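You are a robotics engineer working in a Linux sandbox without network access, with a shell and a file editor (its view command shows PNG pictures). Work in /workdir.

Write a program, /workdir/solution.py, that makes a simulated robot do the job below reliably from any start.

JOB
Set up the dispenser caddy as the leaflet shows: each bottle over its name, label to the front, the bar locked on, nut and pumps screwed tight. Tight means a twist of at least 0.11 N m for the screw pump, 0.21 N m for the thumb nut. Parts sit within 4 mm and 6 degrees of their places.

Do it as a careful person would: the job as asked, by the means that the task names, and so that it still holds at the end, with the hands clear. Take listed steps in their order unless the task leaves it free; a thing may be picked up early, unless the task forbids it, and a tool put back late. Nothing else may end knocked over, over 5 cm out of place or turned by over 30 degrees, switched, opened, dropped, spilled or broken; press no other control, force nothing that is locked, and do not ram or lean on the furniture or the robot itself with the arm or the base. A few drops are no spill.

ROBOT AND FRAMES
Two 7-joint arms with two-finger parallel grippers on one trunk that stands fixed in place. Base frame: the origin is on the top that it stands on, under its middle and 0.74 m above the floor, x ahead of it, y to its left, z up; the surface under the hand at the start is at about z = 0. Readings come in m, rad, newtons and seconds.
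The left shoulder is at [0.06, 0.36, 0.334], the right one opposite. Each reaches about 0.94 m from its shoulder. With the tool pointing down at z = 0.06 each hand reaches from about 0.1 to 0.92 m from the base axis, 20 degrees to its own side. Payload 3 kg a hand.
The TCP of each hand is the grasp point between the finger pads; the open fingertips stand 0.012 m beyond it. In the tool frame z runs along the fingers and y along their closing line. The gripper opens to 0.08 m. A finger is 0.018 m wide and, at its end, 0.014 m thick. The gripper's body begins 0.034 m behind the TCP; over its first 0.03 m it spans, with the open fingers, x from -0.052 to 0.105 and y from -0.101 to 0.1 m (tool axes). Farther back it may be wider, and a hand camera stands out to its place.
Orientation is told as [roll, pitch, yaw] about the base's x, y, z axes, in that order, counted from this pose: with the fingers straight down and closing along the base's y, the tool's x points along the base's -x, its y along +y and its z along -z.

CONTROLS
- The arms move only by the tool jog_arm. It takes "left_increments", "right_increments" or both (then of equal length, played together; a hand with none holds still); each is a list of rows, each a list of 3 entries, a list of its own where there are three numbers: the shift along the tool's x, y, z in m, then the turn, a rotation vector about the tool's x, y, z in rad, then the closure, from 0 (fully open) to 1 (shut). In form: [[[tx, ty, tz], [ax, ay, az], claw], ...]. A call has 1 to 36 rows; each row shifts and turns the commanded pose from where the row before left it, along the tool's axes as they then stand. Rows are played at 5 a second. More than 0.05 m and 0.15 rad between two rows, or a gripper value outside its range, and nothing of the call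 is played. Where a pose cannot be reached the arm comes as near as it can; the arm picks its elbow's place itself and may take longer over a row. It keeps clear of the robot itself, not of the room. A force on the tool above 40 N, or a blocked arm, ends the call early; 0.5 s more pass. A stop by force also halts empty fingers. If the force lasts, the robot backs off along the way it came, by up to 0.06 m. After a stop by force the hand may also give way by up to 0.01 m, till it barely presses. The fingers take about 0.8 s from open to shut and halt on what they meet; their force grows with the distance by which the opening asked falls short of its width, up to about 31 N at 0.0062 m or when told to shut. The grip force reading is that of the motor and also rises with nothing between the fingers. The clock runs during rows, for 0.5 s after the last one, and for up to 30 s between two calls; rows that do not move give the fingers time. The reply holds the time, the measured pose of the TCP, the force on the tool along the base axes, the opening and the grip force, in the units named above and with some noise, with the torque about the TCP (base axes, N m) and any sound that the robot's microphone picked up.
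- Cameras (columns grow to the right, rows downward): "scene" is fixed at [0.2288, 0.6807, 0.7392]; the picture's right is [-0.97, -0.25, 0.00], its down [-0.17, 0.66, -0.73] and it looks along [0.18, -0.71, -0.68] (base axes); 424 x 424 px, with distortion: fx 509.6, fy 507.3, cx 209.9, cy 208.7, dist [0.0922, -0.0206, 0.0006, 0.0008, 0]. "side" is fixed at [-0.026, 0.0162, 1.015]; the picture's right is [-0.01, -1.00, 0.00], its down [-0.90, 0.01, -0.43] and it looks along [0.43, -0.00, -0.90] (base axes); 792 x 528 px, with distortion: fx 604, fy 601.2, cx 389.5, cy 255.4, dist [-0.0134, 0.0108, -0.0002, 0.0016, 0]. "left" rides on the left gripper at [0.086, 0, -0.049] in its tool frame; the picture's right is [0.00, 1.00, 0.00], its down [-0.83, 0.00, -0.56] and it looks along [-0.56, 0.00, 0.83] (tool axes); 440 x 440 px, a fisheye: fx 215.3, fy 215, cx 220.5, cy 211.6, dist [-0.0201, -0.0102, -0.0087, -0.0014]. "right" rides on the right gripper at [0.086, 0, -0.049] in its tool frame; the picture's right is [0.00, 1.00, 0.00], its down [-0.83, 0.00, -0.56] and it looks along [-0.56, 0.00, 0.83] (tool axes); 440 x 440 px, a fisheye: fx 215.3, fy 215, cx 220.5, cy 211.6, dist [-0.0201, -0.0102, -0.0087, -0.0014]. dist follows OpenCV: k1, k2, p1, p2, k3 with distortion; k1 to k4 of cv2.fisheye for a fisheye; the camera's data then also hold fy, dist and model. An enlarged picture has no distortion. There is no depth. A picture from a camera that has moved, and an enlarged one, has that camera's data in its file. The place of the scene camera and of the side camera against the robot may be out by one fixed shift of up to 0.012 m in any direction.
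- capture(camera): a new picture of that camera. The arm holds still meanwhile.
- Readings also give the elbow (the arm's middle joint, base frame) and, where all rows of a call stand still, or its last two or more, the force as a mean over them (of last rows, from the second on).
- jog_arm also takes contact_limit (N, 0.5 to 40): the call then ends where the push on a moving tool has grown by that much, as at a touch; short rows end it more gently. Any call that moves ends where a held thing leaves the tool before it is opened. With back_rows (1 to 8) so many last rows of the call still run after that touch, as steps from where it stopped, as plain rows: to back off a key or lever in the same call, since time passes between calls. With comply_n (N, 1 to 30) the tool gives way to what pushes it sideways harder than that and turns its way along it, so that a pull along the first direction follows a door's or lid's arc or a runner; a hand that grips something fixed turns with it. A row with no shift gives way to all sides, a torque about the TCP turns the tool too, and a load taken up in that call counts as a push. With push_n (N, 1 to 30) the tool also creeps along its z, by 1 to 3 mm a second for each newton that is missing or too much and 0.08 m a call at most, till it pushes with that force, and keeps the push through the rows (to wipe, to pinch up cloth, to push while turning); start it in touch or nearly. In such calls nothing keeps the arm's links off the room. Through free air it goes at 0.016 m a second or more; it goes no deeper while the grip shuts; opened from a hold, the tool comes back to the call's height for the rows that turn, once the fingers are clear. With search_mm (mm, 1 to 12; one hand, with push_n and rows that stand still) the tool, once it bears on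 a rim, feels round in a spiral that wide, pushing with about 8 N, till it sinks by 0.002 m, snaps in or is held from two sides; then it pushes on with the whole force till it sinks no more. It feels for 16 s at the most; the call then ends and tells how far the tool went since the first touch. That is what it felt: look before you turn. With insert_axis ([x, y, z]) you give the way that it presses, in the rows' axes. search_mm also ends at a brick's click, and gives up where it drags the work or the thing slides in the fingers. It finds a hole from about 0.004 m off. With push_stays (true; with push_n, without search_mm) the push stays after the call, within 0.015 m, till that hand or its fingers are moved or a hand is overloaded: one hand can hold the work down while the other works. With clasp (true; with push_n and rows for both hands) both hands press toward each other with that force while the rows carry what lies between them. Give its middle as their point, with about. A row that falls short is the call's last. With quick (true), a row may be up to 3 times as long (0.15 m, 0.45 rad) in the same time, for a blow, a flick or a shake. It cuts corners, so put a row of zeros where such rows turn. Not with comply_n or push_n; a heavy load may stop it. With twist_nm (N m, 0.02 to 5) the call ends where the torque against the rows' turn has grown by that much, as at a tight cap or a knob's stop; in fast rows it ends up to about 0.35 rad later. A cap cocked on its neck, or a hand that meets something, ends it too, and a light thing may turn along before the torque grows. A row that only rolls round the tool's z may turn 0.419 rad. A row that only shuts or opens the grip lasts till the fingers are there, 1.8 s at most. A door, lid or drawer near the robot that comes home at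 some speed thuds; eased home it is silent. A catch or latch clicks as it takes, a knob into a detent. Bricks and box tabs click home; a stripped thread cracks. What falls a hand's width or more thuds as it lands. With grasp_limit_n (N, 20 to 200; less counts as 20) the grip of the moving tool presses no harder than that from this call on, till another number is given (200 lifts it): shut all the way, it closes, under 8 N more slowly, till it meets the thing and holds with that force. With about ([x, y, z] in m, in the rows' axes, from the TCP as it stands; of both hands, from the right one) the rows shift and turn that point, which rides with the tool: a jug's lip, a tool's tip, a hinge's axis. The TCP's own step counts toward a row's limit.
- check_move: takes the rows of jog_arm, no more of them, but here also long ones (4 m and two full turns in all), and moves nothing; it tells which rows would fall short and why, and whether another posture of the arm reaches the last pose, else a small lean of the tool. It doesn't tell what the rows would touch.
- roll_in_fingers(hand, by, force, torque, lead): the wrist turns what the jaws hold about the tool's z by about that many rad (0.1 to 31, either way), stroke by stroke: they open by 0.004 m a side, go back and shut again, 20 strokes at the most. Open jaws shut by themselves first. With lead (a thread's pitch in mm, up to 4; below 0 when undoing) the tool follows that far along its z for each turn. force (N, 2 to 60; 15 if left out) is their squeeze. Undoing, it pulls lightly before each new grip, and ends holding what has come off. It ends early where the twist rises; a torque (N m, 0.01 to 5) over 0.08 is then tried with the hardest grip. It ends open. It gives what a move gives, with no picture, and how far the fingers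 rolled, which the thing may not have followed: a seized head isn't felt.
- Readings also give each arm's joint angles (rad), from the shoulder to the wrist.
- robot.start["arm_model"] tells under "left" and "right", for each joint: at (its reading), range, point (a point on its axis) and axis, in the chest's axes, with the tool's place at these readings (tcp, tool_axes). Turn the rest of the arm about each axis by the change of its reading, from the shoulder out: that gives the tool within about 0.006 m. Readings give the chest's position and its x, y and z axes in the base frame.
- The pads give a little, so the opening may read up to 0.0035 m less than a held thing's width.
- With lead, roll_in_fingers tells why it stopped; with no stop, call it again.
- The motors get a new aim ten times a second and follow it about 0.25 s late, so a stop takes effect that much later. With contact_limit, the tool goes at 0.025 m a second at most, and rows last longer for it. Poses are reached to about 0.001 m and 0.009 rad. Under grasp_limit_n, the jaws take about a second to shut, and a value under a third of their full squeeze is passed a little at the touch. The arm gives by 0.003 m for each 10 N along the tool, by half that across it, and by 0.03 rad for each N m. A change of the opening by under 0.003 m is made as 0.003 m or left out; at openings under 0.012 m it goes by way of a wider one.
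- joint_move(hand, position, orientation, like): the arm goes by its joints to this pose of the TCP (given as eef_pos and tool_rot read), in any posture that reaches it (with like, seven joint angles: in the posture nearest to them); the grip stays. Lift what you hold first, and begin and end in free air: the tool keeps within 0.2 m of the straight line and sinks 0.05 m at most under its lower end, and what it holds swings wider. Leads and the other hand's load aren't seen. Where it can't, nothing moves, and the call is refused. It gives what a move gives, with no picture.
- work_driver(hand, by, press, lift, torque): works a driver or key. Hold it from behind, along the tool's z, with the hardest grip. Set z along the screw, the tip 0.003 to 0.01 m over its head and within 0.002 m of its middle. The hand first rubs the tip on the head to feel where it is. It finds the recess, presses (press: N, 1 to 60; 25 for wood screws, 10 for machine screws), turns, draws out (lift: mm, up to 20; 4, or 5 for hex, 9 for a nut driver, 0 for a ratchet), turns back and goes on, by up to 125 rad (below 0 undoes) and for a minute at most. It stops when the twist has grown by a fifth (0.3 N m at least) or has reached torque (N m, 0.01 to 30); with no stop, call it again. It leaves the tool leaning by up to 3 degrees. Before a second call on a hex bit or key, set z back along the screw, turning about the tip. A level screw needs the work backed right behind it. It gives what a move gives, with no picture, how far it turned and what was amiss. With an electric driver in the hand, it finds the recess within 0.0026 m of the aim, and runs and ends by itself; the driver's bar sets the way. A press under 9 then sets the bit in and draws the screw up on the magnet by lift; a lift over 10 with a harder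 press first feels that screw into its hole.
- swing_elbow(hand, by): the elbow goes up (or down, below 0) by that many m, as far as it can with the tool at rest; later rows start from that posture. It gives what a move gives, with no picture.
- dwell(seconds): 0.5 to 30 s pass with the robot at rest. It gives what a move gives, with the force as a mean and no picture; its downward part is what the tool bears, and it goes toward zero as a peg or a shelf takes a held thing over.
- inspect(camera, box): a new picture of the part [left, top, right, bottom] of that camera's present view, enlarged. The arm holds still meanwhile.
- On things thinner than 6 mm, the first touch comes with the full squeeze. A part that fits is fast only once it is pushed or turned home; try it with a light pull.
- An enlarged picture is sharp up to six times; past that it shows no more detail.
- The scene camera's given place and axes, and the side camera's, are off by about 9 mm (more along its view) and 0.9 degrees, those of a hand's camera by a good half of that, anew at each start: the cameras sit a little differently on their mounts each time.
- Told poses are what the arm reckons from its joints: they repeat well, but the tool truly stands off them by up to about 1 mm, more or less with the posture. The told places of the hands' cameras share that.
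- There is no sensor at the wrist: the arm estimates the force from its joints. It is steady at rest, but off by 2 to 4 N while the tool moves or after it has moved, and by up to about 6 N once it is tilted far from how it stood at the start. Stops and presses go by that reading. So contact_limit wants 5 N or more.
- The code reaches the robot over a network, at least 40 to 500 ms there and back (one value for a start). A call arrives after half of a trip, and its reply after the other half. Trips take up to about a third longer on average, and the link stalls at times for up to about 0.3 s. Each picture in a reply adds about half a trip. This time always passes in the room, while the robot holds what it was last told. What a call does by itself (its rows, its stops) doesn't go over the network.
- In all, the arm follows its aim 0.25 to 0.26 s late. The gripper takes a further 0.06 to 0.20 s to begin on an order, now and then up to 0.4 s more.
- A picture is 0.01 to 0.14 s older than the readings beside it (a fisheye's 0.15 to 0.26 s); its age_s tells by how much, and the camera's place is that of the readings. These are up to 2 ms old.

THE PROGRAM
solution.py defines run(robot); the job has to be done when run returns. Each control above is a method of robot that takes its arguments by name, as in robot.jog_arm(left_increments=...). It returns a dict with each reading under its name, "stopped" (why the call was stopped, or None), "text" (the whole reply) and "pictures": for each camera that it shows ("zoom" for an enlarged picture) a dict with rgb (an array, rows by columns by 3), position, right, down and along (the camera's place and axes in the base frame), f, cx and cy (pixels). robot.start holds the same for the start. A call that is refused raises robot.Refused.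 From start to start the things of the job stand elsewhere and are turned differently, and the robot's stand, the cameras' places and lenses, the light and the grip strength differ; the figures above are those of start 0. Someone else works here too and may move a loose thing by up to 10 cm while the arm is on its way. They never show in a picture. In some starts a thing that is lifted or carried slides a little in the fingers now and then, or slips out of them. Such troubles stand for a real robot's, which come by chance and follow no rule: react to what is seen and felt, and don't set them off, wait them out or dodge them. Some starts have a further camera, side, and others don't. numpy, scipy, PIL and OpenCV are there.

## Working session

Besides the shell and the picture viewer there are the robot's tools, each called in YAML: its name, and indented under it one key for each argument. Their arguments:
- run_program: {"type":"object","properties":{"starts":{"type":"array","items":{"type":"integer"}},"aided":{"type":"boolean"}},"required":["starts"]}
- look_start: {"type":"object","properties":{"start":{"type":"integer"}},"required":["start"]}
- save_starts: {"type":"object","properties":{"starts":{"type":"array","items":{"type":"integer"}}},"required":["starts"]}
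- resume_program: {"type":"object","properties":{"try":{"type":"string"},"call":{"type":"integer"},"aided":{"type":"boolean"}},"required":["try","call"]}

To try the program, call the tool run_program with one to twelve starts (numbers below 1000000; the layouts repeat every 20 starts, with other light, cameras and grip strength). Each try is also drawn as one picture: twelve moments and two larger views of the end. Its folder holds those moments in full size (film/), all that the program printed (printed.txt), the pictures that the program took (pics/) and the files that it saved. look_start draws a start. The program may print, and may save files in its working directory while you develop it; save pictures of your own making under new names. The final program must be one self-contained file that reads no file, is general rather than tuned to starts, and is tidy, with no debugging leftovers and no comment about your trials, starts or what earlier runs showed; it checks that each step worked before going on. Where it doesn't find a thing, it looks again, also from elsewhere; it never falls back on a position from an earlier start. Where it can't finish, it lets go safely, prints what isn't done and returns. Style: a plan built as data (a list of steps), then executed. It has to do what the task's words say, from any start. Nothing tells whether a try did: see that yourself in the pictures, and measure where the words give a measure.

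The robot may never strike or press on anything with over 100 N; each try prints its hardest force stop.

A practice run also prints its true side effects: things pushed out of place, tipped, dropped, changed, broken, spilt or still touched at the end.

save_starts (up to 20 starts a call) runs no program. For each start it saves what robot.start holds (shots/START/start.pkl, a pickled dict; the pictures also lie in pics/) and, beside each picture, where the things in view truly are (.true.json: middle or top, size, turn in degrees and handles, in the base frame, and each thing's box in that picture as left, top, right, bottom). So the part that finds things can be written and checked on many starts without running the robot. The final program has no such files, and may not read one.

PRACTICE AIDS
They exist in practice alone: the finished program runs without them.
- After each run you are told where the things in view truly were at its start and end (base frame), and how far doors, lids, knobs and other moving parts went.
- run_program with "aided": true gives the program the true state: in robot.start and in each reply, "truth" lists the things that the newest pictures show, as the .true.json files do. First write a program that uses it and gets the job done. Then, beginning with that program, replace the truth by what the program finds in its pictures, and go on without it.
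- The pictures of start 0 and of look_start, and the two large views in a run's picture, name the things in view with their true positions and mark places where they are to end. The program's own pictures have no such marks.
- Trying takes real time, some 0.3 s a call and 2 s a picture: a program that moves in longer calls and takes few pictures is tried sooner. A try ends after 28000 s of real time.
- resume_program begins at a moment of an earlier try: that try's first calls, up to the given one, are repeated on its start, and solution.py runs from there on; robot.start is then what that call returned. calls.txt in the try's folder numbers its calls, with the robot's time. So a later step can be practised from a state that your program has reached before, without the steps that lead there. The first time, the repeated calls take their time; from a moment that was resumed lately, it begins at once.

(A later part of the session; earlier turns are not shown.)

```bash
cd /workdir && wc -l src/*.py && cat build.sh
```

```text
   278 src/a_geom.py
   191 src/b_models.py
   315 src/c_vision.py
   238 src/d_find.py
   365 src/e_arm.py
   254 src/f_plan.py
   567 src/g_job.py
  2208 total
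#!/bin/bash
# build.sh [final]
cd /workdir; cat src/[a-z]_*.py > solution.py
[ "$1" = final ] || printf "\n\nimport sys; sys.path.insert(0,'/workdir/dev'); import harness; run = harness.wrapped(globals())\n" >> solution.py
python3 -m py_compile solution.py && wc -l solution.py
```

```bash
cd /workdir && cat src/d_find.py
```

```text
# ---------------------------------------------------------- finding things


def freedom(shift, turn, axes=np.eye(3)):
    """How far a thing may be off along and about some axes; a single number counts for all three."""
    return np.kron(np.eye(2), axes) * np.r_[np.ones(3) * shift, np.ones(3) * turn]


RESTING = freedom((0.005, 0.005, 0), (0, 0, 0.15))
LOOSE = freedom(0.005, 0.15)
SEATED = freedom((0.0007, 0.0007, 0), (0, 0, 0.02))
THREADED = freedom((0.0007, 0.0007, 0.003), (0, 0, 0.2))


@dataclass
class Scene:
    """The things that there are, and where the table ends; walls stand at its right and back."""
    members: list
    left: float = 0.85
    right: float = -0.85
    back: float = 0.78

    @property
    def things(self):
        return [thing for thing in self.members if thing.pose is not None]

    def without(self, *things):
        return replace(self, members=[thing for thing in self.members if thing not in things])

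    def on_table(self, points, margin=0.0):
        x, y = points[..., 0], points[..., 1]
        return (x > margin - 0.04) & (x < self.back - margin) & (y > self.right + margin) & (y < self.left - margin)

    def touches(self, shape, pose):
        """The share of a shape's surface that is in or at other things."""
        points = apply(pose, shape.skin)
        return np.any([thing.shape.distance(apply(inverse(thing.pose), points)) < 0.004 for thing in self.things], 0).mean()

    def find_sides(self, views):
        xs, ys = np.arange(0.2, 0.45, 0.004), np.arange(-0.85, 0.85, 0.004)
        grid = np.stack(np.meshgrid(xs, ys, 0, indexing='ij'), -1)[:, :, 0]
        votes = np.zeros(grid.shape[:2])
        for view in views:
            seen = view.sees(grid.reshape(-1, 3), self.things).reshape(votes.shape)
            votes += seen * (sample(view.materials['table'], view.project(grid)) - 0.55)
        across = np.cumsum(votes.sum(0))
        self.right, self.left = ys[across.argmin()], ys[across.argmax()]


@dataclass
class Fit:
    pose: np.ndarray = None
    score: float = 0.0      # what the picture gains by the thing
    support: float = -1.0   # the same per area: from 1 down to -1, where its place is plainly empty
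    match: float = 0.0      # the share of its silhouette that has the right colour
    outline: float = 0.0    # the share of its outline that lies on edges
    information: np.ndarray = None

    @property
    def merit(self):
        return (max(self.score, 0) + 1e-4 * self.good) * (0.2 + self.outline)

    @property
    def fair(self):
        """Enough to believe in a thing wherever it turns up."""
        return self.support > 0.1 and self.match > 0.42 and self.outline > 0.33

    @property
    def present(self):
        """Enough to believe in a thing that was expected here."""
        return self.fair or self.outline > 0.38 and self.match * self.outline > 0.22

    @property
    def good(self):
        return self.support > -0.15 and self.match > 0.65 and self.outline > 0.52


class Evidence:
    """What some views say about a shape near a place."""

    def __init__(self, shape, centre, views, scene, reach=0.03):
        self.shape, self.centre, self.views, self.scene = shape, centre, views, scene
        size = 96 if shape.radius < 0.08 else 176
        self.windows = [Window(view, scene, shape.colours, centre, shape.radius + reach, size) for view in views]

    def rate(self, pose):
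        score, right, area = np.sum([window.tally(self.shape, pose) for window in self.windows], 0)
        return Fit(pose, score, score / (area + 5e-5), (right + 3e-5) / (area + 5e-5))

    def climb(self, pose, play, rounds=14):
        """Improve a silhouette by random steps that shrink; the columns of play span the first steps."""
        random, best = np.random.default_rng(0), self.rate(pose)
        for scale in np.geomspace(1, 0.1, rounds):
            for step in scale * random.normal(size=(16, 6)) * (random.random((16, 6)) < 0.6) @ play.T:
                trial = self.rate(nudged(best.pose, step, apply(best.pose, self.shape.middle)))
                best = trial if trial.score > best.score else best
        return best

    def sharpen(self, pose, play):
        """Fit the shape by its edges."""
        thing = Thing(self.shape, pose)
        outline, information = fit_edges(thing, self.views, self.scene, play)
        if self.shape.turned:
            thing.pose = frame(thing.pose[:3, 3], rotation(turn_onto(pose[:3, 2], thing.pose[:3, 2])) @ pose[:3, :3])
        return replace(self.rate(thing.pose), outline=outline, information=information)

    def settle(self, pose, play):
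        """Fit the shape, which is about at a pose: by its edges alone, and by its silhouette first."""
        fits = [self.sharpen(start, play) for start in (pose, self.climb(pose, play, 8).pose)]
        return max(fits, key=lambda fit: fit.outline + 0.15 * fit.support - 8 * separation(pose, fit.pose)[0])

    def follow(self, pose, plays):
        """Fit the shape with the least of some ever wider plays that it needs."""
        def merit(fit):
            return fit.outline + 0.15 * fit.match - 8 * separation(pose, fit.pose)[0]

        best = self.sharpen(pose, plays[0])
        for play in plays[1:]:
            if best.outline < 0.75:
                wider = self.settle(pose, play)
                best = wider if merit(wider) > merit(best) + 0.05 else best
        return best


def evidence_on(item, views, scene):
    return Evidence(item.shape, item.middle, views, scene.without(item))


def best_of(item, poses, views, scene, play):
    """The fits of the most promising of some poses of an item, and of its twins."""
    known, rated, near_by = [], [], 0.01 + 0.3 * item.shape.radius
    for pose in poses:
        middle = apply(pose, item.shape.middle)
        near = [evidence for evidence in known if np.linalg.norm(evidence.centre - middle) < near_by]
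        if not near and len(known) < 6:
            known.append(Evidence(item.shape, middle, views, scene, near_by + 0.025))
            near = known[-1:]
        if near:
            rated.append((near[0].rate(pose), near[0]))
    if not rated:
        return []
    rated.sort(key=lambda pair: -pair[0].score)
    as_given = [evidence.sharpen(fit.pose, play) for fit, evidence in rated[:2]]
    for keep, rounds in ((12, 4), (3, 12)):
        rated = [(evidence.climb(fit.pose, play, rounds), evidence) for fit, evidence in rated[:keep]]
        rated.sort(key=lambda pair: -pair[0].score)
    best, evidence = rated[0]
    twins = [best.pose @ twin for twin in item.twins]
    twins = [evidence.climb(pose, play, 4) for pose in twins if lowest(item.shape, pose) > -0.008]
    return as_given + [evidence.settle(fit.pose, play) for fit in [best] + sorted(twins, key=lambda fit: -fit.score)[:3]]


def locate(item, hints, views, scene):
    """The best fit of an item: as hinted by poses and their play, resting anywhere, or else in any pose at all."""
    def searches():
        yield from hints
        yield seeds(item.shape, item.rests, views, scene), RESTING
        if item.grips:
            yield seeds(item.shape, [], views, scene), LOOSE

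    best = Fit()
    for poses, play in searches():
        for fit in best_of(item, poses, views, scene, play):
            doubted = play is LOOSE and (fit.outline < best.outline + 0.05 or lowest(item.shape, fit.pose) < -0.002)
            if fit.merit > best.merit and not doubted and scene.touches(item.shape, fit.pose) < 0.85:
                best = fit
        if best.good:
            break
    if item.grips and best.pose is not None:
        middle = apply(best.pose, item.shape.middle)
        for rest in item.rests if item.shape.turned and middle[2] < 0.03 else ():
            poses = [spin(yaw * Z) @ rest for yaw in angles(8)]
            poses = [shifted(pose, (middle - apply(pose, item.shape.middle)) * (1, 1, 0)) for pose in poses]
            best = max([best] + best_of(item, poses, views, scene, RESTING), key=lambda fit: fit.merit)
        free = Evidence(item.shape, middle, views, scene).settle(best.pose, LOOSE)
        if (free.outline > best.outline + 0.08 and lowest(item.shape, free.pose) > -0.002
                and np.dot(separation(free.pose, best.pose), (1, 0.03)) > 0.003 and scene.touches(item.shape, free.pose)):
            return free
    return best


BLANK, LETTERED = 0.007, 0.016


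def label_faces(bottle):
    """For each face of a bottle: a grid of points where a label would be, and the way that the face looks."""
    grid = np.stack(np.meshgrid(np.arange(*LABEL[0], 0.0004), -BOTTLE_HALF, np.arange(*LABEL[1], 0.0004)), -1)[0]
    return [(apply(bottle.pose @ turn, grid), -(bottle.pose @ turn)[:3, 1]) for turn in bottle.same]


def lettering(face, view, scene):
    """How strongly a face shows level lines of print, or None where the view does not show it well."""
    grid, outward = face
    seen = view.detail.sees(grid[::4, ::4].reshape(-1, 3), scene.things)
    if seen.mean() < 0.97 or outward @ unit(view.eye - grid.mean((0, 1))) < 0.3:
        return None
    bands = np.log(sample(view.detail.rgb.mean(2), view.detail.project(grid)) + 20).mean(0)
    for _ in range(2):
        bands = bands - gaussian_filter1d(bands, 7)
    return np.abs(gaussian_filter1d(bands, 2)[6:-6]).mean()


def read_label(bottle, views, scene):
    """Turn a bottle's pose so that its front is the labelled face; returns whether that face is known."""
    patterns = []
    for face in label_faces(bottle):
        seen = [value for value in (lettering(face, view, scene) for view in views) if value is not None]
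        patterns.append(max(seen, default=(BLANK + LETTERED) / 2))
    bottle.pose = bottle.pose @ bottle.same[np.argmax(patterns)]
    return sum(value > LETTERED for value in patterns) == 1 or sum(value > BLANK for value in patterns) == 1


def calibrate(camera, item, views, scene):
    """Correct a camera's mount until its views agree on where an item stands; returns how far they still differ."""
    def unpack(values):
        return nudged(frame(), values[:6], 0 * Z), nudged(start, np.r_[values[6:8], 0, 0, 0, values[8]], start[:3, 3])

    def misfits(values):
        error, pose = unpack(values)
        return [step_between(pose, told @ error @ seen, apply(pose, item.shape.middle)) for told, seen, _ in sightings]

    def residuals(values):
        weighted = [weight @ misfit for (_, _, weight), misfit in zip(sightings, misfits(values))]
        return np.concatenate(weighted + [values[:6] / np.repeat((0.005, 0.01), 3)])

    for play in [RESTING] + [freedom(0.004, 0.02)] * 3 + [freedom(0.002, 0.015)] * 2:
        start, sightings = item.pose, []
        for view in views:
            fit = evidence_on(item, [view], scene).settle(start, play)
            doubt = np.linalg.inv(fit.information + np.eye(6)) + np.diag(np.repeat((0.0005, 0.003), 3) ** 2)
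            if play is RESTING:
                doubt += np.diag(np.repeat((0.002, 0.03), 3) ** 2)
            sightings.append((view.told, inverse(view.pose) @ fit.pose, np.linalg.inv(np.linalg.cholesky(doubt))))
        values = least_squares(residuals, np.zeros(9), x_scale=0.01, loss='soft_l1').x
        camera.error, item.pose = unpack(values)
    return max(np.linalg.norm(misfit[:3]) for misfit in misfits(values))
```

```bash
cd /workdir && sed -n 1,300p src/g_job.py
```

```text
# ----------------------------------------------------------------- the job

SURVEY = [('left', 0.42), ('left', 0.13), ('right', -0.38), ('right', -0.12)]
NOOKS = [(0.15, 0.15), (0.15, -0.15), (0.5, -0.4), (0.5, 0.45), (0.15, 0.6), (0.2, -0.52)]
NUDGES = [0 * Z] + [radius * compass(angle + 150 * radius) for radius in (0.0018, 0.0035) for angle in angles(6)]
SLIDES = [(0.001, 0.008, 0.04), (0.003, 0.08, 0.12), (0.007, 0.25, 0.12)]    # shift, pitch and roll in the fingers
ROLLS = np.linspace(-0.3, 0.3, 17)      # how far a pump may roll as the fingers shut
LAGS = np.arange(-0.15, 1.1, 0.15)      # how far a pump may stay behind the fingers that turn it
NUT_TORQUE, NUT_TORQUE_LIMIT = 0.37, 0.6
NUT_TURN, COLLAR_TURN = 37.6, 12.6      # from being set on until they meet their seats


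class Job:
    def __init__(self, robot):
        self.rig = Rig(robot)
        self.arms, self.busy = list(self.rig.arms.values()), None
        self.leaflet, self.rest = Item(leaflet_shape(), name='leaflet', twins=[spin(HALF * Z)]), Thing(rest_shape())
        self.caddy = Item(caddy_shape(), name='caddy', twins=[spin(HALF * Z)])
        self.stand = Item(stand_shape(), name='pump stand')
        self.bottles = {name: make_bottle(name, colour) for name, colour in zip(POCKETS, ('brown', 'green', 'white'))}
        self.bar, self.nut, self.pumps = make_bar(), make_nut(), [make_pump() for _ in POCKETS]
        self.items = [self.leaflet, self.caddy, self.stand, *self.bottles.values(), self.bar, *self.pumps, self.nut]
        self.scene = Scene(robot_body() + self.items + [self.rest])
        for name, x in POCKETS.items():
            self.bottles[name].goals = [Place(frame((x, 0, POCKET_FLOOR)), self.caddy, (0.13, 0.026))]
        self.bar.goals = [Place(frame((BAR_MIDDLE, 0, POST_TOP)), self.caddy, (0.05, 0.032), aside=0.06)]
        self.nut.goals = [Place(standing((POST, 0, NUT_LOOSE), yaw), self.caddy, (0.04, 0.016), 0.0025,
                                thread=NUT_LOOSE - BAR_TOP) for yaw in angles(12)]
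        self.necks = {name: Place(standing((x, 0, COLLAR_LOOSE), 0.04), self.caddy, (TUBE + 0.03, 0.018), 0.0025,
                                  thread=COLLAR_LOOSE - COLLAR_TIGHT) for name, x in POCKETS.items()}
        self.holes = [Place(standing((x, 0, STAND_TOP), yaw), self.stand, (TUBE + 0.025, TUBE + 0.008), 0.04)
                      for x in STAND_HOLES for yaw in angles(12)]
        self.fitted = {}    # the parts that are in their places for good, with their poses on the caddy

    def fit_in(self, part, offset):
        """From now on a part is one with the caddy."""
        self.caddy.shape, self.fitted[part] = self.caddy.shape.joined(part.shape, offset), offset
        for group in (self.items, self.scene.members, self.pumps):
            if part in group:
                group.remove(part)

    # moving about

    def travel(self, arm, goal):
        """Move a hand: directly, or else by way of its parking place."""
        room = Room(self.scene.without(arm.held))
        for stops in ([goal], [PARKING[arm.side], goal]):
            routes = [arm.route(a, b, room, arm.opening, arm.load) for a, b in zip([arm.pose] + stops, stops)]
            if all(routes):
                for route in routes:
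                    arm.travel(route)
                return
        raise Trouble(f'there is no clear way for the {arm.side} arm')

    def park(self, arm):
        if separation(arm.pose, PARKING[arm.side])[0] > 0.02:
            self.travel(arm, PARKING[arm.side])

    def use(self, arm):
        """Clear the way for one arm."""
        self.busy = arm
        self.park(arm.other)

    # looking

    def seats(self, item):
        """The poses that a part has in the places made for it, with their play."""
        if item in self.pumps and self.stand.pose is not None:
            yield [hole.pose for hole in self.holes], RESTING
        if self.caddy.pose is None:
            return
        if item in self.pumps:
            yield [neck.pose @ standing(-0.002 * Z, yaw) for neck in self.necks.values() for yaw in angles(8)], THREADED
        elif item is self.nut:
            yield [self.caddy.pose @ frame((POST, 0, z)) for z in (NUT_LOOSE, BAR_TOP)], THREADED
        elif item.goals:
            yield [item.goals[0].pose], SEATED

    def find(self, item, views, former):
        hints, known = list(self.seats(item)), [] if former is None else [former]
        if known:
            near = [([pose for pose in poses if separation(pose, former)[0] < 0.012], play) for poses, play in hints]
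            hints = near + [(known, RESTING)] + hints
        fit = locate(item, hints, views, self.scene.without(item))
        if fit.fair or fit.good:
            item.pose = min((fit.pose @ turn for turn in item.same),
                            key=lambda pose: 9 * tilt_of(pose) + sum(separation(pose, old)[1] for old in known))
            if item is self.bar and abs(item.pose[2, 3] - REST_TOP) < 0.004:
                self.rest.pose = item.pose @ frame((0.005, 0, -REST_TOP))

    def confirm(self, item, views, slack):
        """Whether views bear out an item's pose, or at least don't speak against it; it follows them beyond a slack."""
        evidence = evidence_on(item, views, self.scene)
        fit = evidence.follow(item.pose, [0.3 * RESTING, RESTING])
        if fit.present and item.drift(fit.pose) > slack:
            item.pose = fit.pose
        return fit.present or evidence.rate(item.pose).support > -0.1

    def take_stock(self, views, items, slack, anew=None):
        """Check some items against views, and look anew for those that are not where they were."""
        doubtful = {item: item.pose for item in items
                    if item is anew or item.pose is None or not self.confirm(item, views, slack)}
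        for item in doubtful:
            item.pose = None
        for item, former in doubtful.items():
            self.find(item, views, former)

    def overview(self):
        views = []
        for side, y in SURVEY:
            arm = self.rig.arms[side]
            self.use(arm)
            self.travel(arm, frame((0.4, y, 0.36), rotation(0.5 * Y) @ DOWN))
            arm.open()
            views.append(arm.look())
        return views

    def look_round(self, item, views, arms):
        """A close view of an item from a side that the views so far leave out."""
        points, outward = marks_on(item)
        others, room = self.scene.without(item).things, Room(self.scene)

        @lru_cache(None)
        def sight(eye):
            clear = unhidden(np.array(eye), points, others)
            return clear, clear & (np.sum(unit(eye - points) * outward, 1) > 0.37)

        fresh = ~np.any([sight(tuple(view.eye))[1] for view in views] + [np.zeros(len(points), bool)], 0)
        options = [(cost + arm.strain(pose) + (2 if views else 0.4) * (arm is not self.busy) - 2 * sight(eye)[0].mean()
                    - 8 * (sight(eye)[1] & fresh).mean() + sum(np.linalg.norm(eye - v.eye) < 0.1 for v in views), arm, pose)
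                   for cost, eye, pose in viewpoints(item.middle) for arm in arms if not arm.held]
        for cost, arm, pose in sorted(options, key=lambda option: option[0]):
            if cost < np.inf and pose[2, 3] > 0.16 and room.clearance(arm, [pose], FULL_OPENING) > 0.025:
                self.use(arm)
                route = arm.route(arm.pose, pose, room, FULL_OPENING)
                if route and arm.reaches(pose):
                    arm.travel(route)
                    arm.open()
                    return arm.look(item.corners)
        raise Trouble(f'there is no way to look at the {item.name}')

    def views_of(self, item, count, arms):
        views = []
        for _ in range(count):
            views.append(self.look_round(item, views, arms))
        return views

    def search(self, item):
        """Look for a missing item behind other things and in the corners of the table."""
        hides = [thing.middle for thing in (self.caddy, self.stand) if thing.pose is not None]
        for spot in hides + [np.r_[nook, 0.03] for nook in NOOKS]:
            nook = Item(Shape([box(0.1, 0.1, 0.03)]), frame(spot), 'table')
            self.find(item, self.views_of(nook, 2, self.arms), None)
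            if item.pose is not None:
                return
        raise Trouble(f'the {item.name} is nowhere to be seen')

    def examine(self, item):
        """Place an item and its neighbours from close by, and find the label of a bottle."""
        if item.pose is None:
            self.search(item)
        views = []
        for _ in range(6):
            views.append(self.look_round(item, views, self.arms))
            if len(views) > 1:
                centre = item.middle
                near = [other for other in self.items if other.pose is None
                        or other.shape.distance(apply(inverse(other.pose), [centre])) < 0.1]
                self.take_stock(views, near, 0.001, item)
                if item.pose is None or self.caddy.pose is None:
                    raise Trouble(f'the {item.name} or the caddy is not where it was')
                if np.linalg.norm(item.middle - centre) > 0.025:
                    views = []
                elif item.sides != 4 or read_label(item, views, self.scene.without(item)) or len(views) > 3:
                    return
        raise Trouble(f'the {item.name} cannot be made out')

    def refit(self, item, view, plays, slack=0.0, leeway=0.012):
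        """Bring an item's pose up to date with one more view."""
        fit = evidence_on(item, [view], self.scene).follow(item.pose, plays)
        if not fit.present or np.linalg.norm(fit.pose[:3, 3] - item.pose[:3, 3]) > leeway:
            raise Trouble(f'the {item.name} is not where it was')
        if item.drift(fit.pose) > slack:
            item.pose = fit.pose

    def watch(self, part, view):
        """Bring the caddy and a screw part on it up to date with one more view; returns the part's pose on it."""
        offset = inverse(self.caddy.pose) @ part.pose
        self.refit(self.caddy, view, [0.3 * RESTING, RESTING], leeway=0.04)
        part.pose = self.caddy.pose @ standing(np.r_[part.goals[0].offset[:2, 3], offset[2, 3]], heading(offset[:3, 0]))
        evidence, play = evidence_on(part, [view], self.scene), THREADED * (1, 1, 0.6, 1, 1, 0.4)
        if part in self.pumps:
            lag = max(LAGS, key=lambda lag: evidence.sharpen(part.pose @ spin(lag * Z), play).outline - 0.02 * abs(lag))
            part.pose = part.pose @ spin(lag * Z)
        self.refit(part, view, [play, THREADED * (1.5, 1.5, 1, 1, 1, 0.4)])
        part.pose = part.goals[0].threaded(part.pose)
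        return inverse(self.caddy.pose) @ part.pose

    # taking and putting

    def places_for(self, part):
        """A part's goals; then where it can be put down to be gripped afresh: first upright, then lying."""
        yield part.goals
        room = Room(self.scene.without(part))
        spots = [standing(spot, yaw) for spot in free_spots(room) for yaw in angles(8)]
        upright = [Place(spot) for spot in spots]
        if part in self.pumps:
            upright = [hole for hole in self.holes if self.stand.pose is not None
                       and room.gap(Thing(part.shape, shifted(hole.pose, 0.005 * Z))) > -0.001]
        elif part is self.bar and self.rest.pose is not None:
            upright += [Place(self.rest.pose @ standing(REST_TOP * Z, yaw)) for yaw in angles(2)]
        yield rated_places(part, upright, final_holds(part, self.arms, room, (-1, 0.6)), room)
        rolled = [rest @ spin(roll * Z) for rest in part.rests if rest[2, 2] < 0.5
                  for roll in angles(part.sides if rest[2, 2] > -0.9 else 1)]
        lifts = [-lowest(part.shape, pose) for pose in rolled]
        flat = [Place(spot @ shifted(pose, lift * Z), cost=400 * lift) for pose, lift in zip(rolled, lifts) for spot in spots]
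        slanted = [backed(frame(part.spot, rotation(side * Z) @ rotation(lean * Y) @ DOWN), 0.005)
                   for side in angles(part.sides) for lean in angles(4) + TURN / 8]
        onward = [(2.5 if grasp[2, 2] < 0 else 10, arm, grasp) for arm in self.arms for grasp in slanted
                  if grasp[2, 2] > 0 or part in self.pumps or lowest(hand_shape(40), grasp) > 0.002]
        yield rated_places(part, flat, final_holds(part, self.arms, room, (0.6, 1.1)) + onward, room)

    def plan_pick(self, part, fineness):
        """Arm, grasp, way out and place for moving a part, best to a goal or to where it can go on from; or None."""
        scene, arms = self.scene.without(part), {arm: 0.2 * (arm is not self.busy) for arm in self.arms}
        picks, better, doubtful = Picks(part, scene, arms, fineness), [], []

        def promising():
            for places in self.places_for(part):
                dead_ends = []
                for *plan, place in picks.towards(places):
                    if place in dead_ends:
                        continue
                    if not better or any(Picks(replace(part, pose=place.pose), scene, arms).towards(better)):
                        yield *plan, place
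                        continue
                    doubtful.append((*plan, place))
                    dead_ends.append(place)
                    if len(dead_ends) > 7:
                        break
                better.extend(places)
            yield from doubtful

        for arm, grasp, way, place in promising():
            self.use(arm)
            if arm.reaches(part.pose @ grasp, shifted(part.pose @ grasp, way[-1]), place.pose @ grasp):
                return arm, grasp, way, place
        return None

    def draw_out(self, part):
        """Slide a part that lies where it cannot be taken into the open."""
        room = Room(self.scene.without(part))
        touches = [(arm.strain(hand) + 20 * np.hypot(*(hand[:3, 3] - part.middle)[:2]) + part.tried(arm, hand), arm, hand)
                   for hand in touches_on(part) for arm in self.arms]
        touches = [(arm, hand) for cost, arm, hand in sorted(touches, key=lambda touch: touch[0])
                   if cost < np.inf and hand_fits(arm, hand, 0, room) > SNUG]
        for shift, (arm, hand) in itertools.product(ways_along(part, self.arms, room)[:8], touches[:30]):
            end = shifted(hand, shift)
            if (room.clearance(arm, between(hand, end, 0.015, 1) + [backed(end)], 0) > SNUG
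                    and arm.route(PARKING[arm.side], backed(hand), Room(self.scene), 0)):
                self.use(arm)
                if arm.reaches(hand, end, backed(end)):
                    part.tries.append((arm, hand))
                    arm.grip(0, LIGHTEST)
                    self.travel(arm, backed(hand))
                    arm.draw(hand, shift)
                    part.pose = shifted(part.pose, shift)
                    return
        raise Trouble(f'there is no way to take the {part.name} and put it down')

    def approach(self, arm, part, grasp):
        """Go to where the hand stands ready to take a part; returns its view from there."""
        arm.grip(part.opening(grasp))
        self.travel(arm, backed(part.pose @ grasp))
        return arm.look(part.corners)

    def take_aim(self, arm, place, anchor_in_view, slack=0.0):
        """See how the held part sits in the fingers and where its place is."""
        part, plays = arm.held, []
        view = arm.look(np.vstack([part.corners, apply(place.pose, part.spot)]))
        for shift, pitch, roll in SLIDES:
            plays.append(freedom((shift, min(shift, 0.0015), shift), (0.007, pitch, 0.007), arm.pose[:3, :3]))
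            if part.grip(arm.grasp).round:
                plays[-1][3:, 5] = roll * part.pose[:3, 2]
        self.refit(part, view, plays, slack, 0.04)
        if part in self.pumps and place in part.goals:
            part.pose = swivelled(part, view.detail, self.scene.without(part), ROLLS)
        arm.grasp = inverse(part.pose) @ arm.pose
        if place.anchor and anchor_in_view:
            self.refit(place.anchor, view, [0.3 * RESTING, RESTING], slack)

    def set_down(self, arm, place):
        """Lower the held part from the entrance of a place until it sits there; returns whether it does."""
        part, room = arm.held, Room(self.scene.without(arm.held))

        def hand(offset):
            return shifted(place.pose, offset) @ arm.grasp

        for stage, height in enumerate(place.stops[1:] + place.stops[-1:]):
            self.take_aim(arm, place, stage == 0 or not place.aside)
```

```bash
cd /workdir && sed -n 300,570p src/g_job.py
```

```text
            self.take_aim(arm, place, stage == 0 or not place.aside)
            if hand_fits(arm, hand(0 * Z), part.opening(arm.grasp), room) < SNUG / 2:
                return False
            level = hand((part.pose[2, 3] - place.pose[2, 3]) * Z)
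            arm.go([level, level, hand(height * Z)], SLOW, contact_limit=10)
        for nudge in NUDGES if place.anchor else NUDGES[:1]:
            above = hand(nudge + place.stops[-1] * Z)
            arm.go([above], SLOW)
            arm.trim(above)
            arm.move([hand(nudge - 0.003 * Z)], GENTLE, contact_limit=7)
            if part.pose[2, 3] < place.pose[2, 3] + place.slack:
                return True
            arm.go([shifted(arm.pose, (above[2, 3] - arm.pose[2, 3]) * Z)], SLOW)
            self.take_aim(arm, place, not place.aside, 0.002)
        return False

    def deliver(self, arm, *planned):
        """Put the held part down as planned, or else into the best kind of place that will have it."""
        part, failed = arm.held, []
        while len(failed) < 3:
            room = Room(self.scene.without(part))
            levels = itertools.chain([planned], self.places_for(part), [places_as_held(part, arm.grasp, room)])
            places = (place for level in levels
                      for place in sorted(level, key=lambda place: arm.strain(place.pose @ arm.grasp) + place.cost)
                      if arm.strain(place.pose @ arm.grasp) < np.inf
                      and all(separation(place.pose, other.pose)[0] > 0.001 for other in failed))
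            routes = ((place, way_to_place(arm, part, arm.grasp, arm.pose, place, room)) for place in places)
            place, route = next(((place, route) for place, route in routes
                                 if route and arm.reaches(place.pose @ arm.grasp)), (None, None))
            if not place:
                break
            arm.travel(route)
            if self.set_down(arm, place):
                return arm.let_go()
            arm.go([shifted(arm.pose, (place.stops[0] + place.pose[2, 3] - part.pose[2, 3]) * Z)], SLOW)
            failed.append(place)
        raise Trouble(f'the {part.name} cannot be put down')

    def bring(self, choose):
        """Move a part until it is seen to sit in one of its goals; returns it."""
        for _ in range(7):
            part = choose()
            self.examine(part)
            if part is not choose():
                continue
            if any(goal.holds(part) for goal in part.goals):
                return part
            plan = self.plan_pick(part, 1) or self.plan_pick(part, 3)
            if not plan:
                self.draw_out(part)
                continue
            arm, grasp, way_out, place = plan
            part.tries.append((arm, part.pose @ grasp))
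            self.refit(part, self.approach(arm, part, grasp), [0.3 * RESTING, RESTING])
            arm.take(part, grasp)
            arm.go([shifted(arm.pose, offset) for offset in way_out], SLOW, contact_limit=14)
            part.goals[0].turned = 0.0
            self.deliver(arm, place)
        raise Trouble(f'the {part.name} does not stay in its place')

    # screwing

    def plan_stroke(self, part, sides, angle):
        """Arm, grasp and sweep for turning a screw part in by up to an angle, from one of some sides with costs."""
        room = Room(self.scene.without(part))
        part.pose = part.goals[0].threaded(part.pose)
        for sweep in (angle, 0.7 * angle, 0.4 * angle):
            options = []
            for arm, (side, cost) in itertools.product(self.arms, sides.items()):
                grasp = frame(part.spot, rotation(side * Z) @ DOWN)
                poses = [part.pose @ grasp @ spin(share * sweep * Z) for share in np.linspace(0, 1, 12)]
                options.append((cost + max(map(arm.strain, poses)) + 0.5 * (arm is not self.busy), arm, grasp, poses))
            for cost, arm, grasp, poses in sorted(options, key=lambda option: option[0]):
                if cost < np.inf and room.clearance(arm, poses, part.opening(grasp)) > SNUG:
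                    self.use(arm)
                    route = arm.route(arm.pose, backed(poses[0]), Room(self.scene), part.opening(grasp))
                    if route and arm.reaches(poses[0], poses[-1]):
                        return arm, grasp, sweep
        raise Trouble(f'there is no room to turn the {part.name}')

    def stroke(self, part, sides, angle, pitch, force, pace, **limits):
        """Turn a screw part in by up to an angle; returns whether a torque limit was met, and its pose on the caddy."""
        arm, grasp, sweep = self.plan_stroke(part, sides, angle)
        self.watch(part, self.approach(arm, part, grasp))
        arm.take(part, grasp, force)
        goal, start = part.goals[0], arm.pose
        goal.turned += sweep
        stopped = arm.turn(sweep, pitch, pace, **limits)
        goal.turned += separation(start, arm.pose)[1] - sweep
        arm.let_go()
        if stopped and 'torque' not in stopped:
            raise Trouble(f'the arm was stopped at the {part.name}: {stopped}')
        return bool(stopped), self.watch(part, arm.look(part.corners))

    def pump_for(self, name):
        """The pump on a bottle, or else the handiest of those that are on none."""
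        def order(pump):
            if pump.pose is None:
                return 1, 9
            on = [other for other, neck in self.necks.items() if separation(neck.pose, pump.pose)[0] < 0.015]
            if on:
                return 0 if name in on else 2, 0
            return 1, round(tilt_of(pump.pose)) + 0.01 * self.pumps.index(pump)
        pump = min(self.pumps, key=order)
        pump.goals = [self.necks[name]]
        return pump

    # the steps

    def get_bearings(self):
        for arm in self.arms:
            arm.go([shifted(arm.pose, max(0.43 - arm.pose[2, 3], 0) * Z)])
        views = self.overview()
        self.scene.find_sides(views)
        self.take_stock(views, [self.leaflet, self.caddy, self.stand, *self.bottles.values()], 0)
        if self.caddy.pose is None or self.leaflet.pose is None:
            raise Trouble('the caddy or the leaflet is not in sight')
        self.scene.back = max(thing.corners[:, 0].max() for thing in (self.caddy, self.leaflet))
        for arm in self.arms[::-1]:
            close = self.views_of(self.caddy, 5, [arm])
            if calibrate(arm.camera, self.caddy, close, Scene(robot_body() + [self.leaflet])) > 0.002:
                raise Trouble(f'the views of the {arm.side} camera do not agree')
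        self.scene.find_sides(views)
        self.take_stock(views, [item for item in self.items if item is not self.caddy], 0)

    def seat(self, part):
        self.fit_in(self.bring(lambda: part), part.goals[0].offset)

    def seat_bottle(self, name):
        self.seat(self.bottles[name])

    def seat_bar(self):
        self.seat(self.bar)

    def screw_nut(self):
        """Run the nut down in long strokes; once it has resisted short, slow ones twice in a row, give it a last twist."""
        nut, sides, resisted = self.bring(lambda: self.nut), dict.fromkeys(angles(12), 0), 0
        for _ in range(32):
            ahead, before = NUT_TURN - nut.goals[0].turned, self.caddy.pose
            if ahead > 0.3 and not resisted:
                met, offset = self.stroke(nut, sides, min(ahead, HALF), NUT_PITCH, LIGHTEST, EASY, twist_nm=NUT_TORQUE)
            else:
                angle = np.clip(-ahead, 0.35, 0.7)
                met, offset = self.stroke(nut, sides, angle, NUT_PITCH, HARDEST, GENTLE, twist_nm=NUT_TORQUE)
            resisted = resisted + 1 if met or separation(before, self.caddy.pose)[1] > 0.1 else 0
            if resisted > 1 and offset[2, 3] < BAR_TOP + 0.0025:
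                self.stroke(nut, sides, 0.45, NUT_PITCH, HARDEST, EASY, twist_nm=NUT_TORQUE_LIMIT)
                return self.fit_in(nut, frame((POST, 0, BAR_TOP)))
            if resisted > 3:
                break
        raise Trouble('the nut does not come tight on the bar')

    def screw_pump(self, name):
        """Turn a pump in, stroke by stroke, until it is down and stays behind in light fingers."""
        pump, neck, lags = self.bring(lambda: self.pump_for(name)), self.necks[name], 0
        yaw = heading((inverse(self.caddy.pose) @ pump.pose)[:3, 0])
        if not neck.turned:
            neck.first_yaw = yaw
        neck.turned -= wrap(neck.turned + yaw - neck.first_yaw)
        for _ in range(14):
            angle = 0.6 if lags else np.clip(COLLAR_TURN + 0.5 - neck.turned, 0.6, HALF)
            offset = self.stroke(pump, {-QUARTER: 0, QUARTER: 0.4}, angle, COLLAR_PITCH, LIGHTEST, STEADY)[1]
            lag = wrap(neck.turned + heading(offset[:3, 0]) - neck.first_yaw)
            neck.turned, lags = neck.turned - lag, lags + 1 if lag > 0.25 else 0
            if lags + (neck.turned > COLLAR_TURN - 0.3) > 1 and offset[2, 3] < COLLAR_TIGHT + 0.0025:
                return self.fit_in(pump, standing((POCKETS[name], 0, COLLAR_TIGHT), heading(offset[:3, 0])))
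        raise Trouble(f'the pump of the {name} does not come tight')

    def check_all(self):
        """See that every part still sits in its place, and take the hands away."""
        views = self.views_of(self.caddy, 2, self.arms)
        self.take_stock(views, [self.caddy], 0)
        if self.caddy.pose is None:
            raise Trouble('the caddy is not where it was')
        for part, offset in self.fitted.items():
            part.pose = self.caddy.pose @ offset
        apart = replace(self.scene, members=[*self.scene.without(self.caddy).members, *self.fitted,
                                             Thing(caddy_shape(), self.caddy.pose)])
        for part in self.fitted:
            if evidence_on(part, views, apart).rate(part.pose).match < 0.5:
                raise Trouble(f'the {part.name} is not seen in its place')
        for arm in self.arms:
            self.park(arm)

    # after trouble

    def stand_back(self):
        """Take the hands out of what they were doing; they keep a loose part."""
        self.rig.call('dwell', seconds=1)
        for arm in self.arms:
            part = arm.held
            if part and not any(goal.holds(part) for goal in part.goals):
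                arm.move([shifted(arm.pose, max(0.15 - lowest(part.shape, part.pose), 0) * Z)], SLOW, contact_limit=14)
            elif not part and arm.closure == 1 and arm.opening > 0.003:
                arm.abandon()
            elif arm.pose[2, 3] < 0.16:
                arm.let_go()

    def recover(self):
        """See where everything is now, and put down what is held."""
        self.stand_back()
        self.pumps = self.pumps[1:] + self.pumps[:1]
        self.take_stock(self.overview(), [item for item in self.items if all(item is not arm.held for arm in self.arms)], 0.004)
        if self.caddy.pose is None:
            self.search(self.caddy)
        self.empty_hands()

    def empty_hands(self):
        for arm in self.arms:
            if arm.held:
                self.use(arm)
                self.deliver(arm)

    def leave(self):
        """End with empty hands that are clear of everything."""
        for action in (self.stand_back, self.empty_hands, *[arm.abandon for arm in self.arms if arm.held],
                       *[partial(self.park, arm) for arm in self.arms]):
            try:
                action()
            except Exception as trouble:
                print('trouble:', trouble)


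@dataclass
class Step:
    """What to do, and for which bottles; among these the order is free."""
    task: str
    action: object
    names: tuple = ((),)


EACH_BOTTLE = [(name,) for name in POCKETS]
PLAN = [
    Step('find the things on the table', Job.get_bearings),
    Step('stand the {} over its name, label to the front', Job.seat_bottle, EACH_BOTTLE),
    Step('lay the bar over the necks and the stud', Job.seat_bar),
    Step('screw the nut tight', Job.screw_nut),
    Step('screw a pump tight on the {}', Job.screw_pump, EACH_BOTTLE),
    Step('check the finished caddy', Job.check_all),
]
ATTEMPTS = 5


def carry_out(job, step):
    """Do a step, with fresh attempts after trouble; returns the tasks that are left undone."""
    waiting, troubled = list(step.names), False
    for _ in range(ATTEMPTS + 2 * len(waiting)):
        try:
            if troubled and step is not PLAN[0]:
                job.recover()
            step.action(job, *waiting[0])
            print('done:', step.task.format(*waiting.pop(0)))
            troubled = False
        except Exception as trouble:
            print('trouble:', trouble)
            waiting, troubled = waiting[1:] + waiting[:1], True
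        if not waiting:
            break
    return [step.task.format(*names) for names in waiting]


def run(robot):
    job, undone = Job(robot), []
    for step in PLAN:
        undone += [step.task.format(*names) for names in step.names] if undone else carry_out(job, step)
    job.leave()
    for task in undone:
        print('NOT DONE:', task)
```

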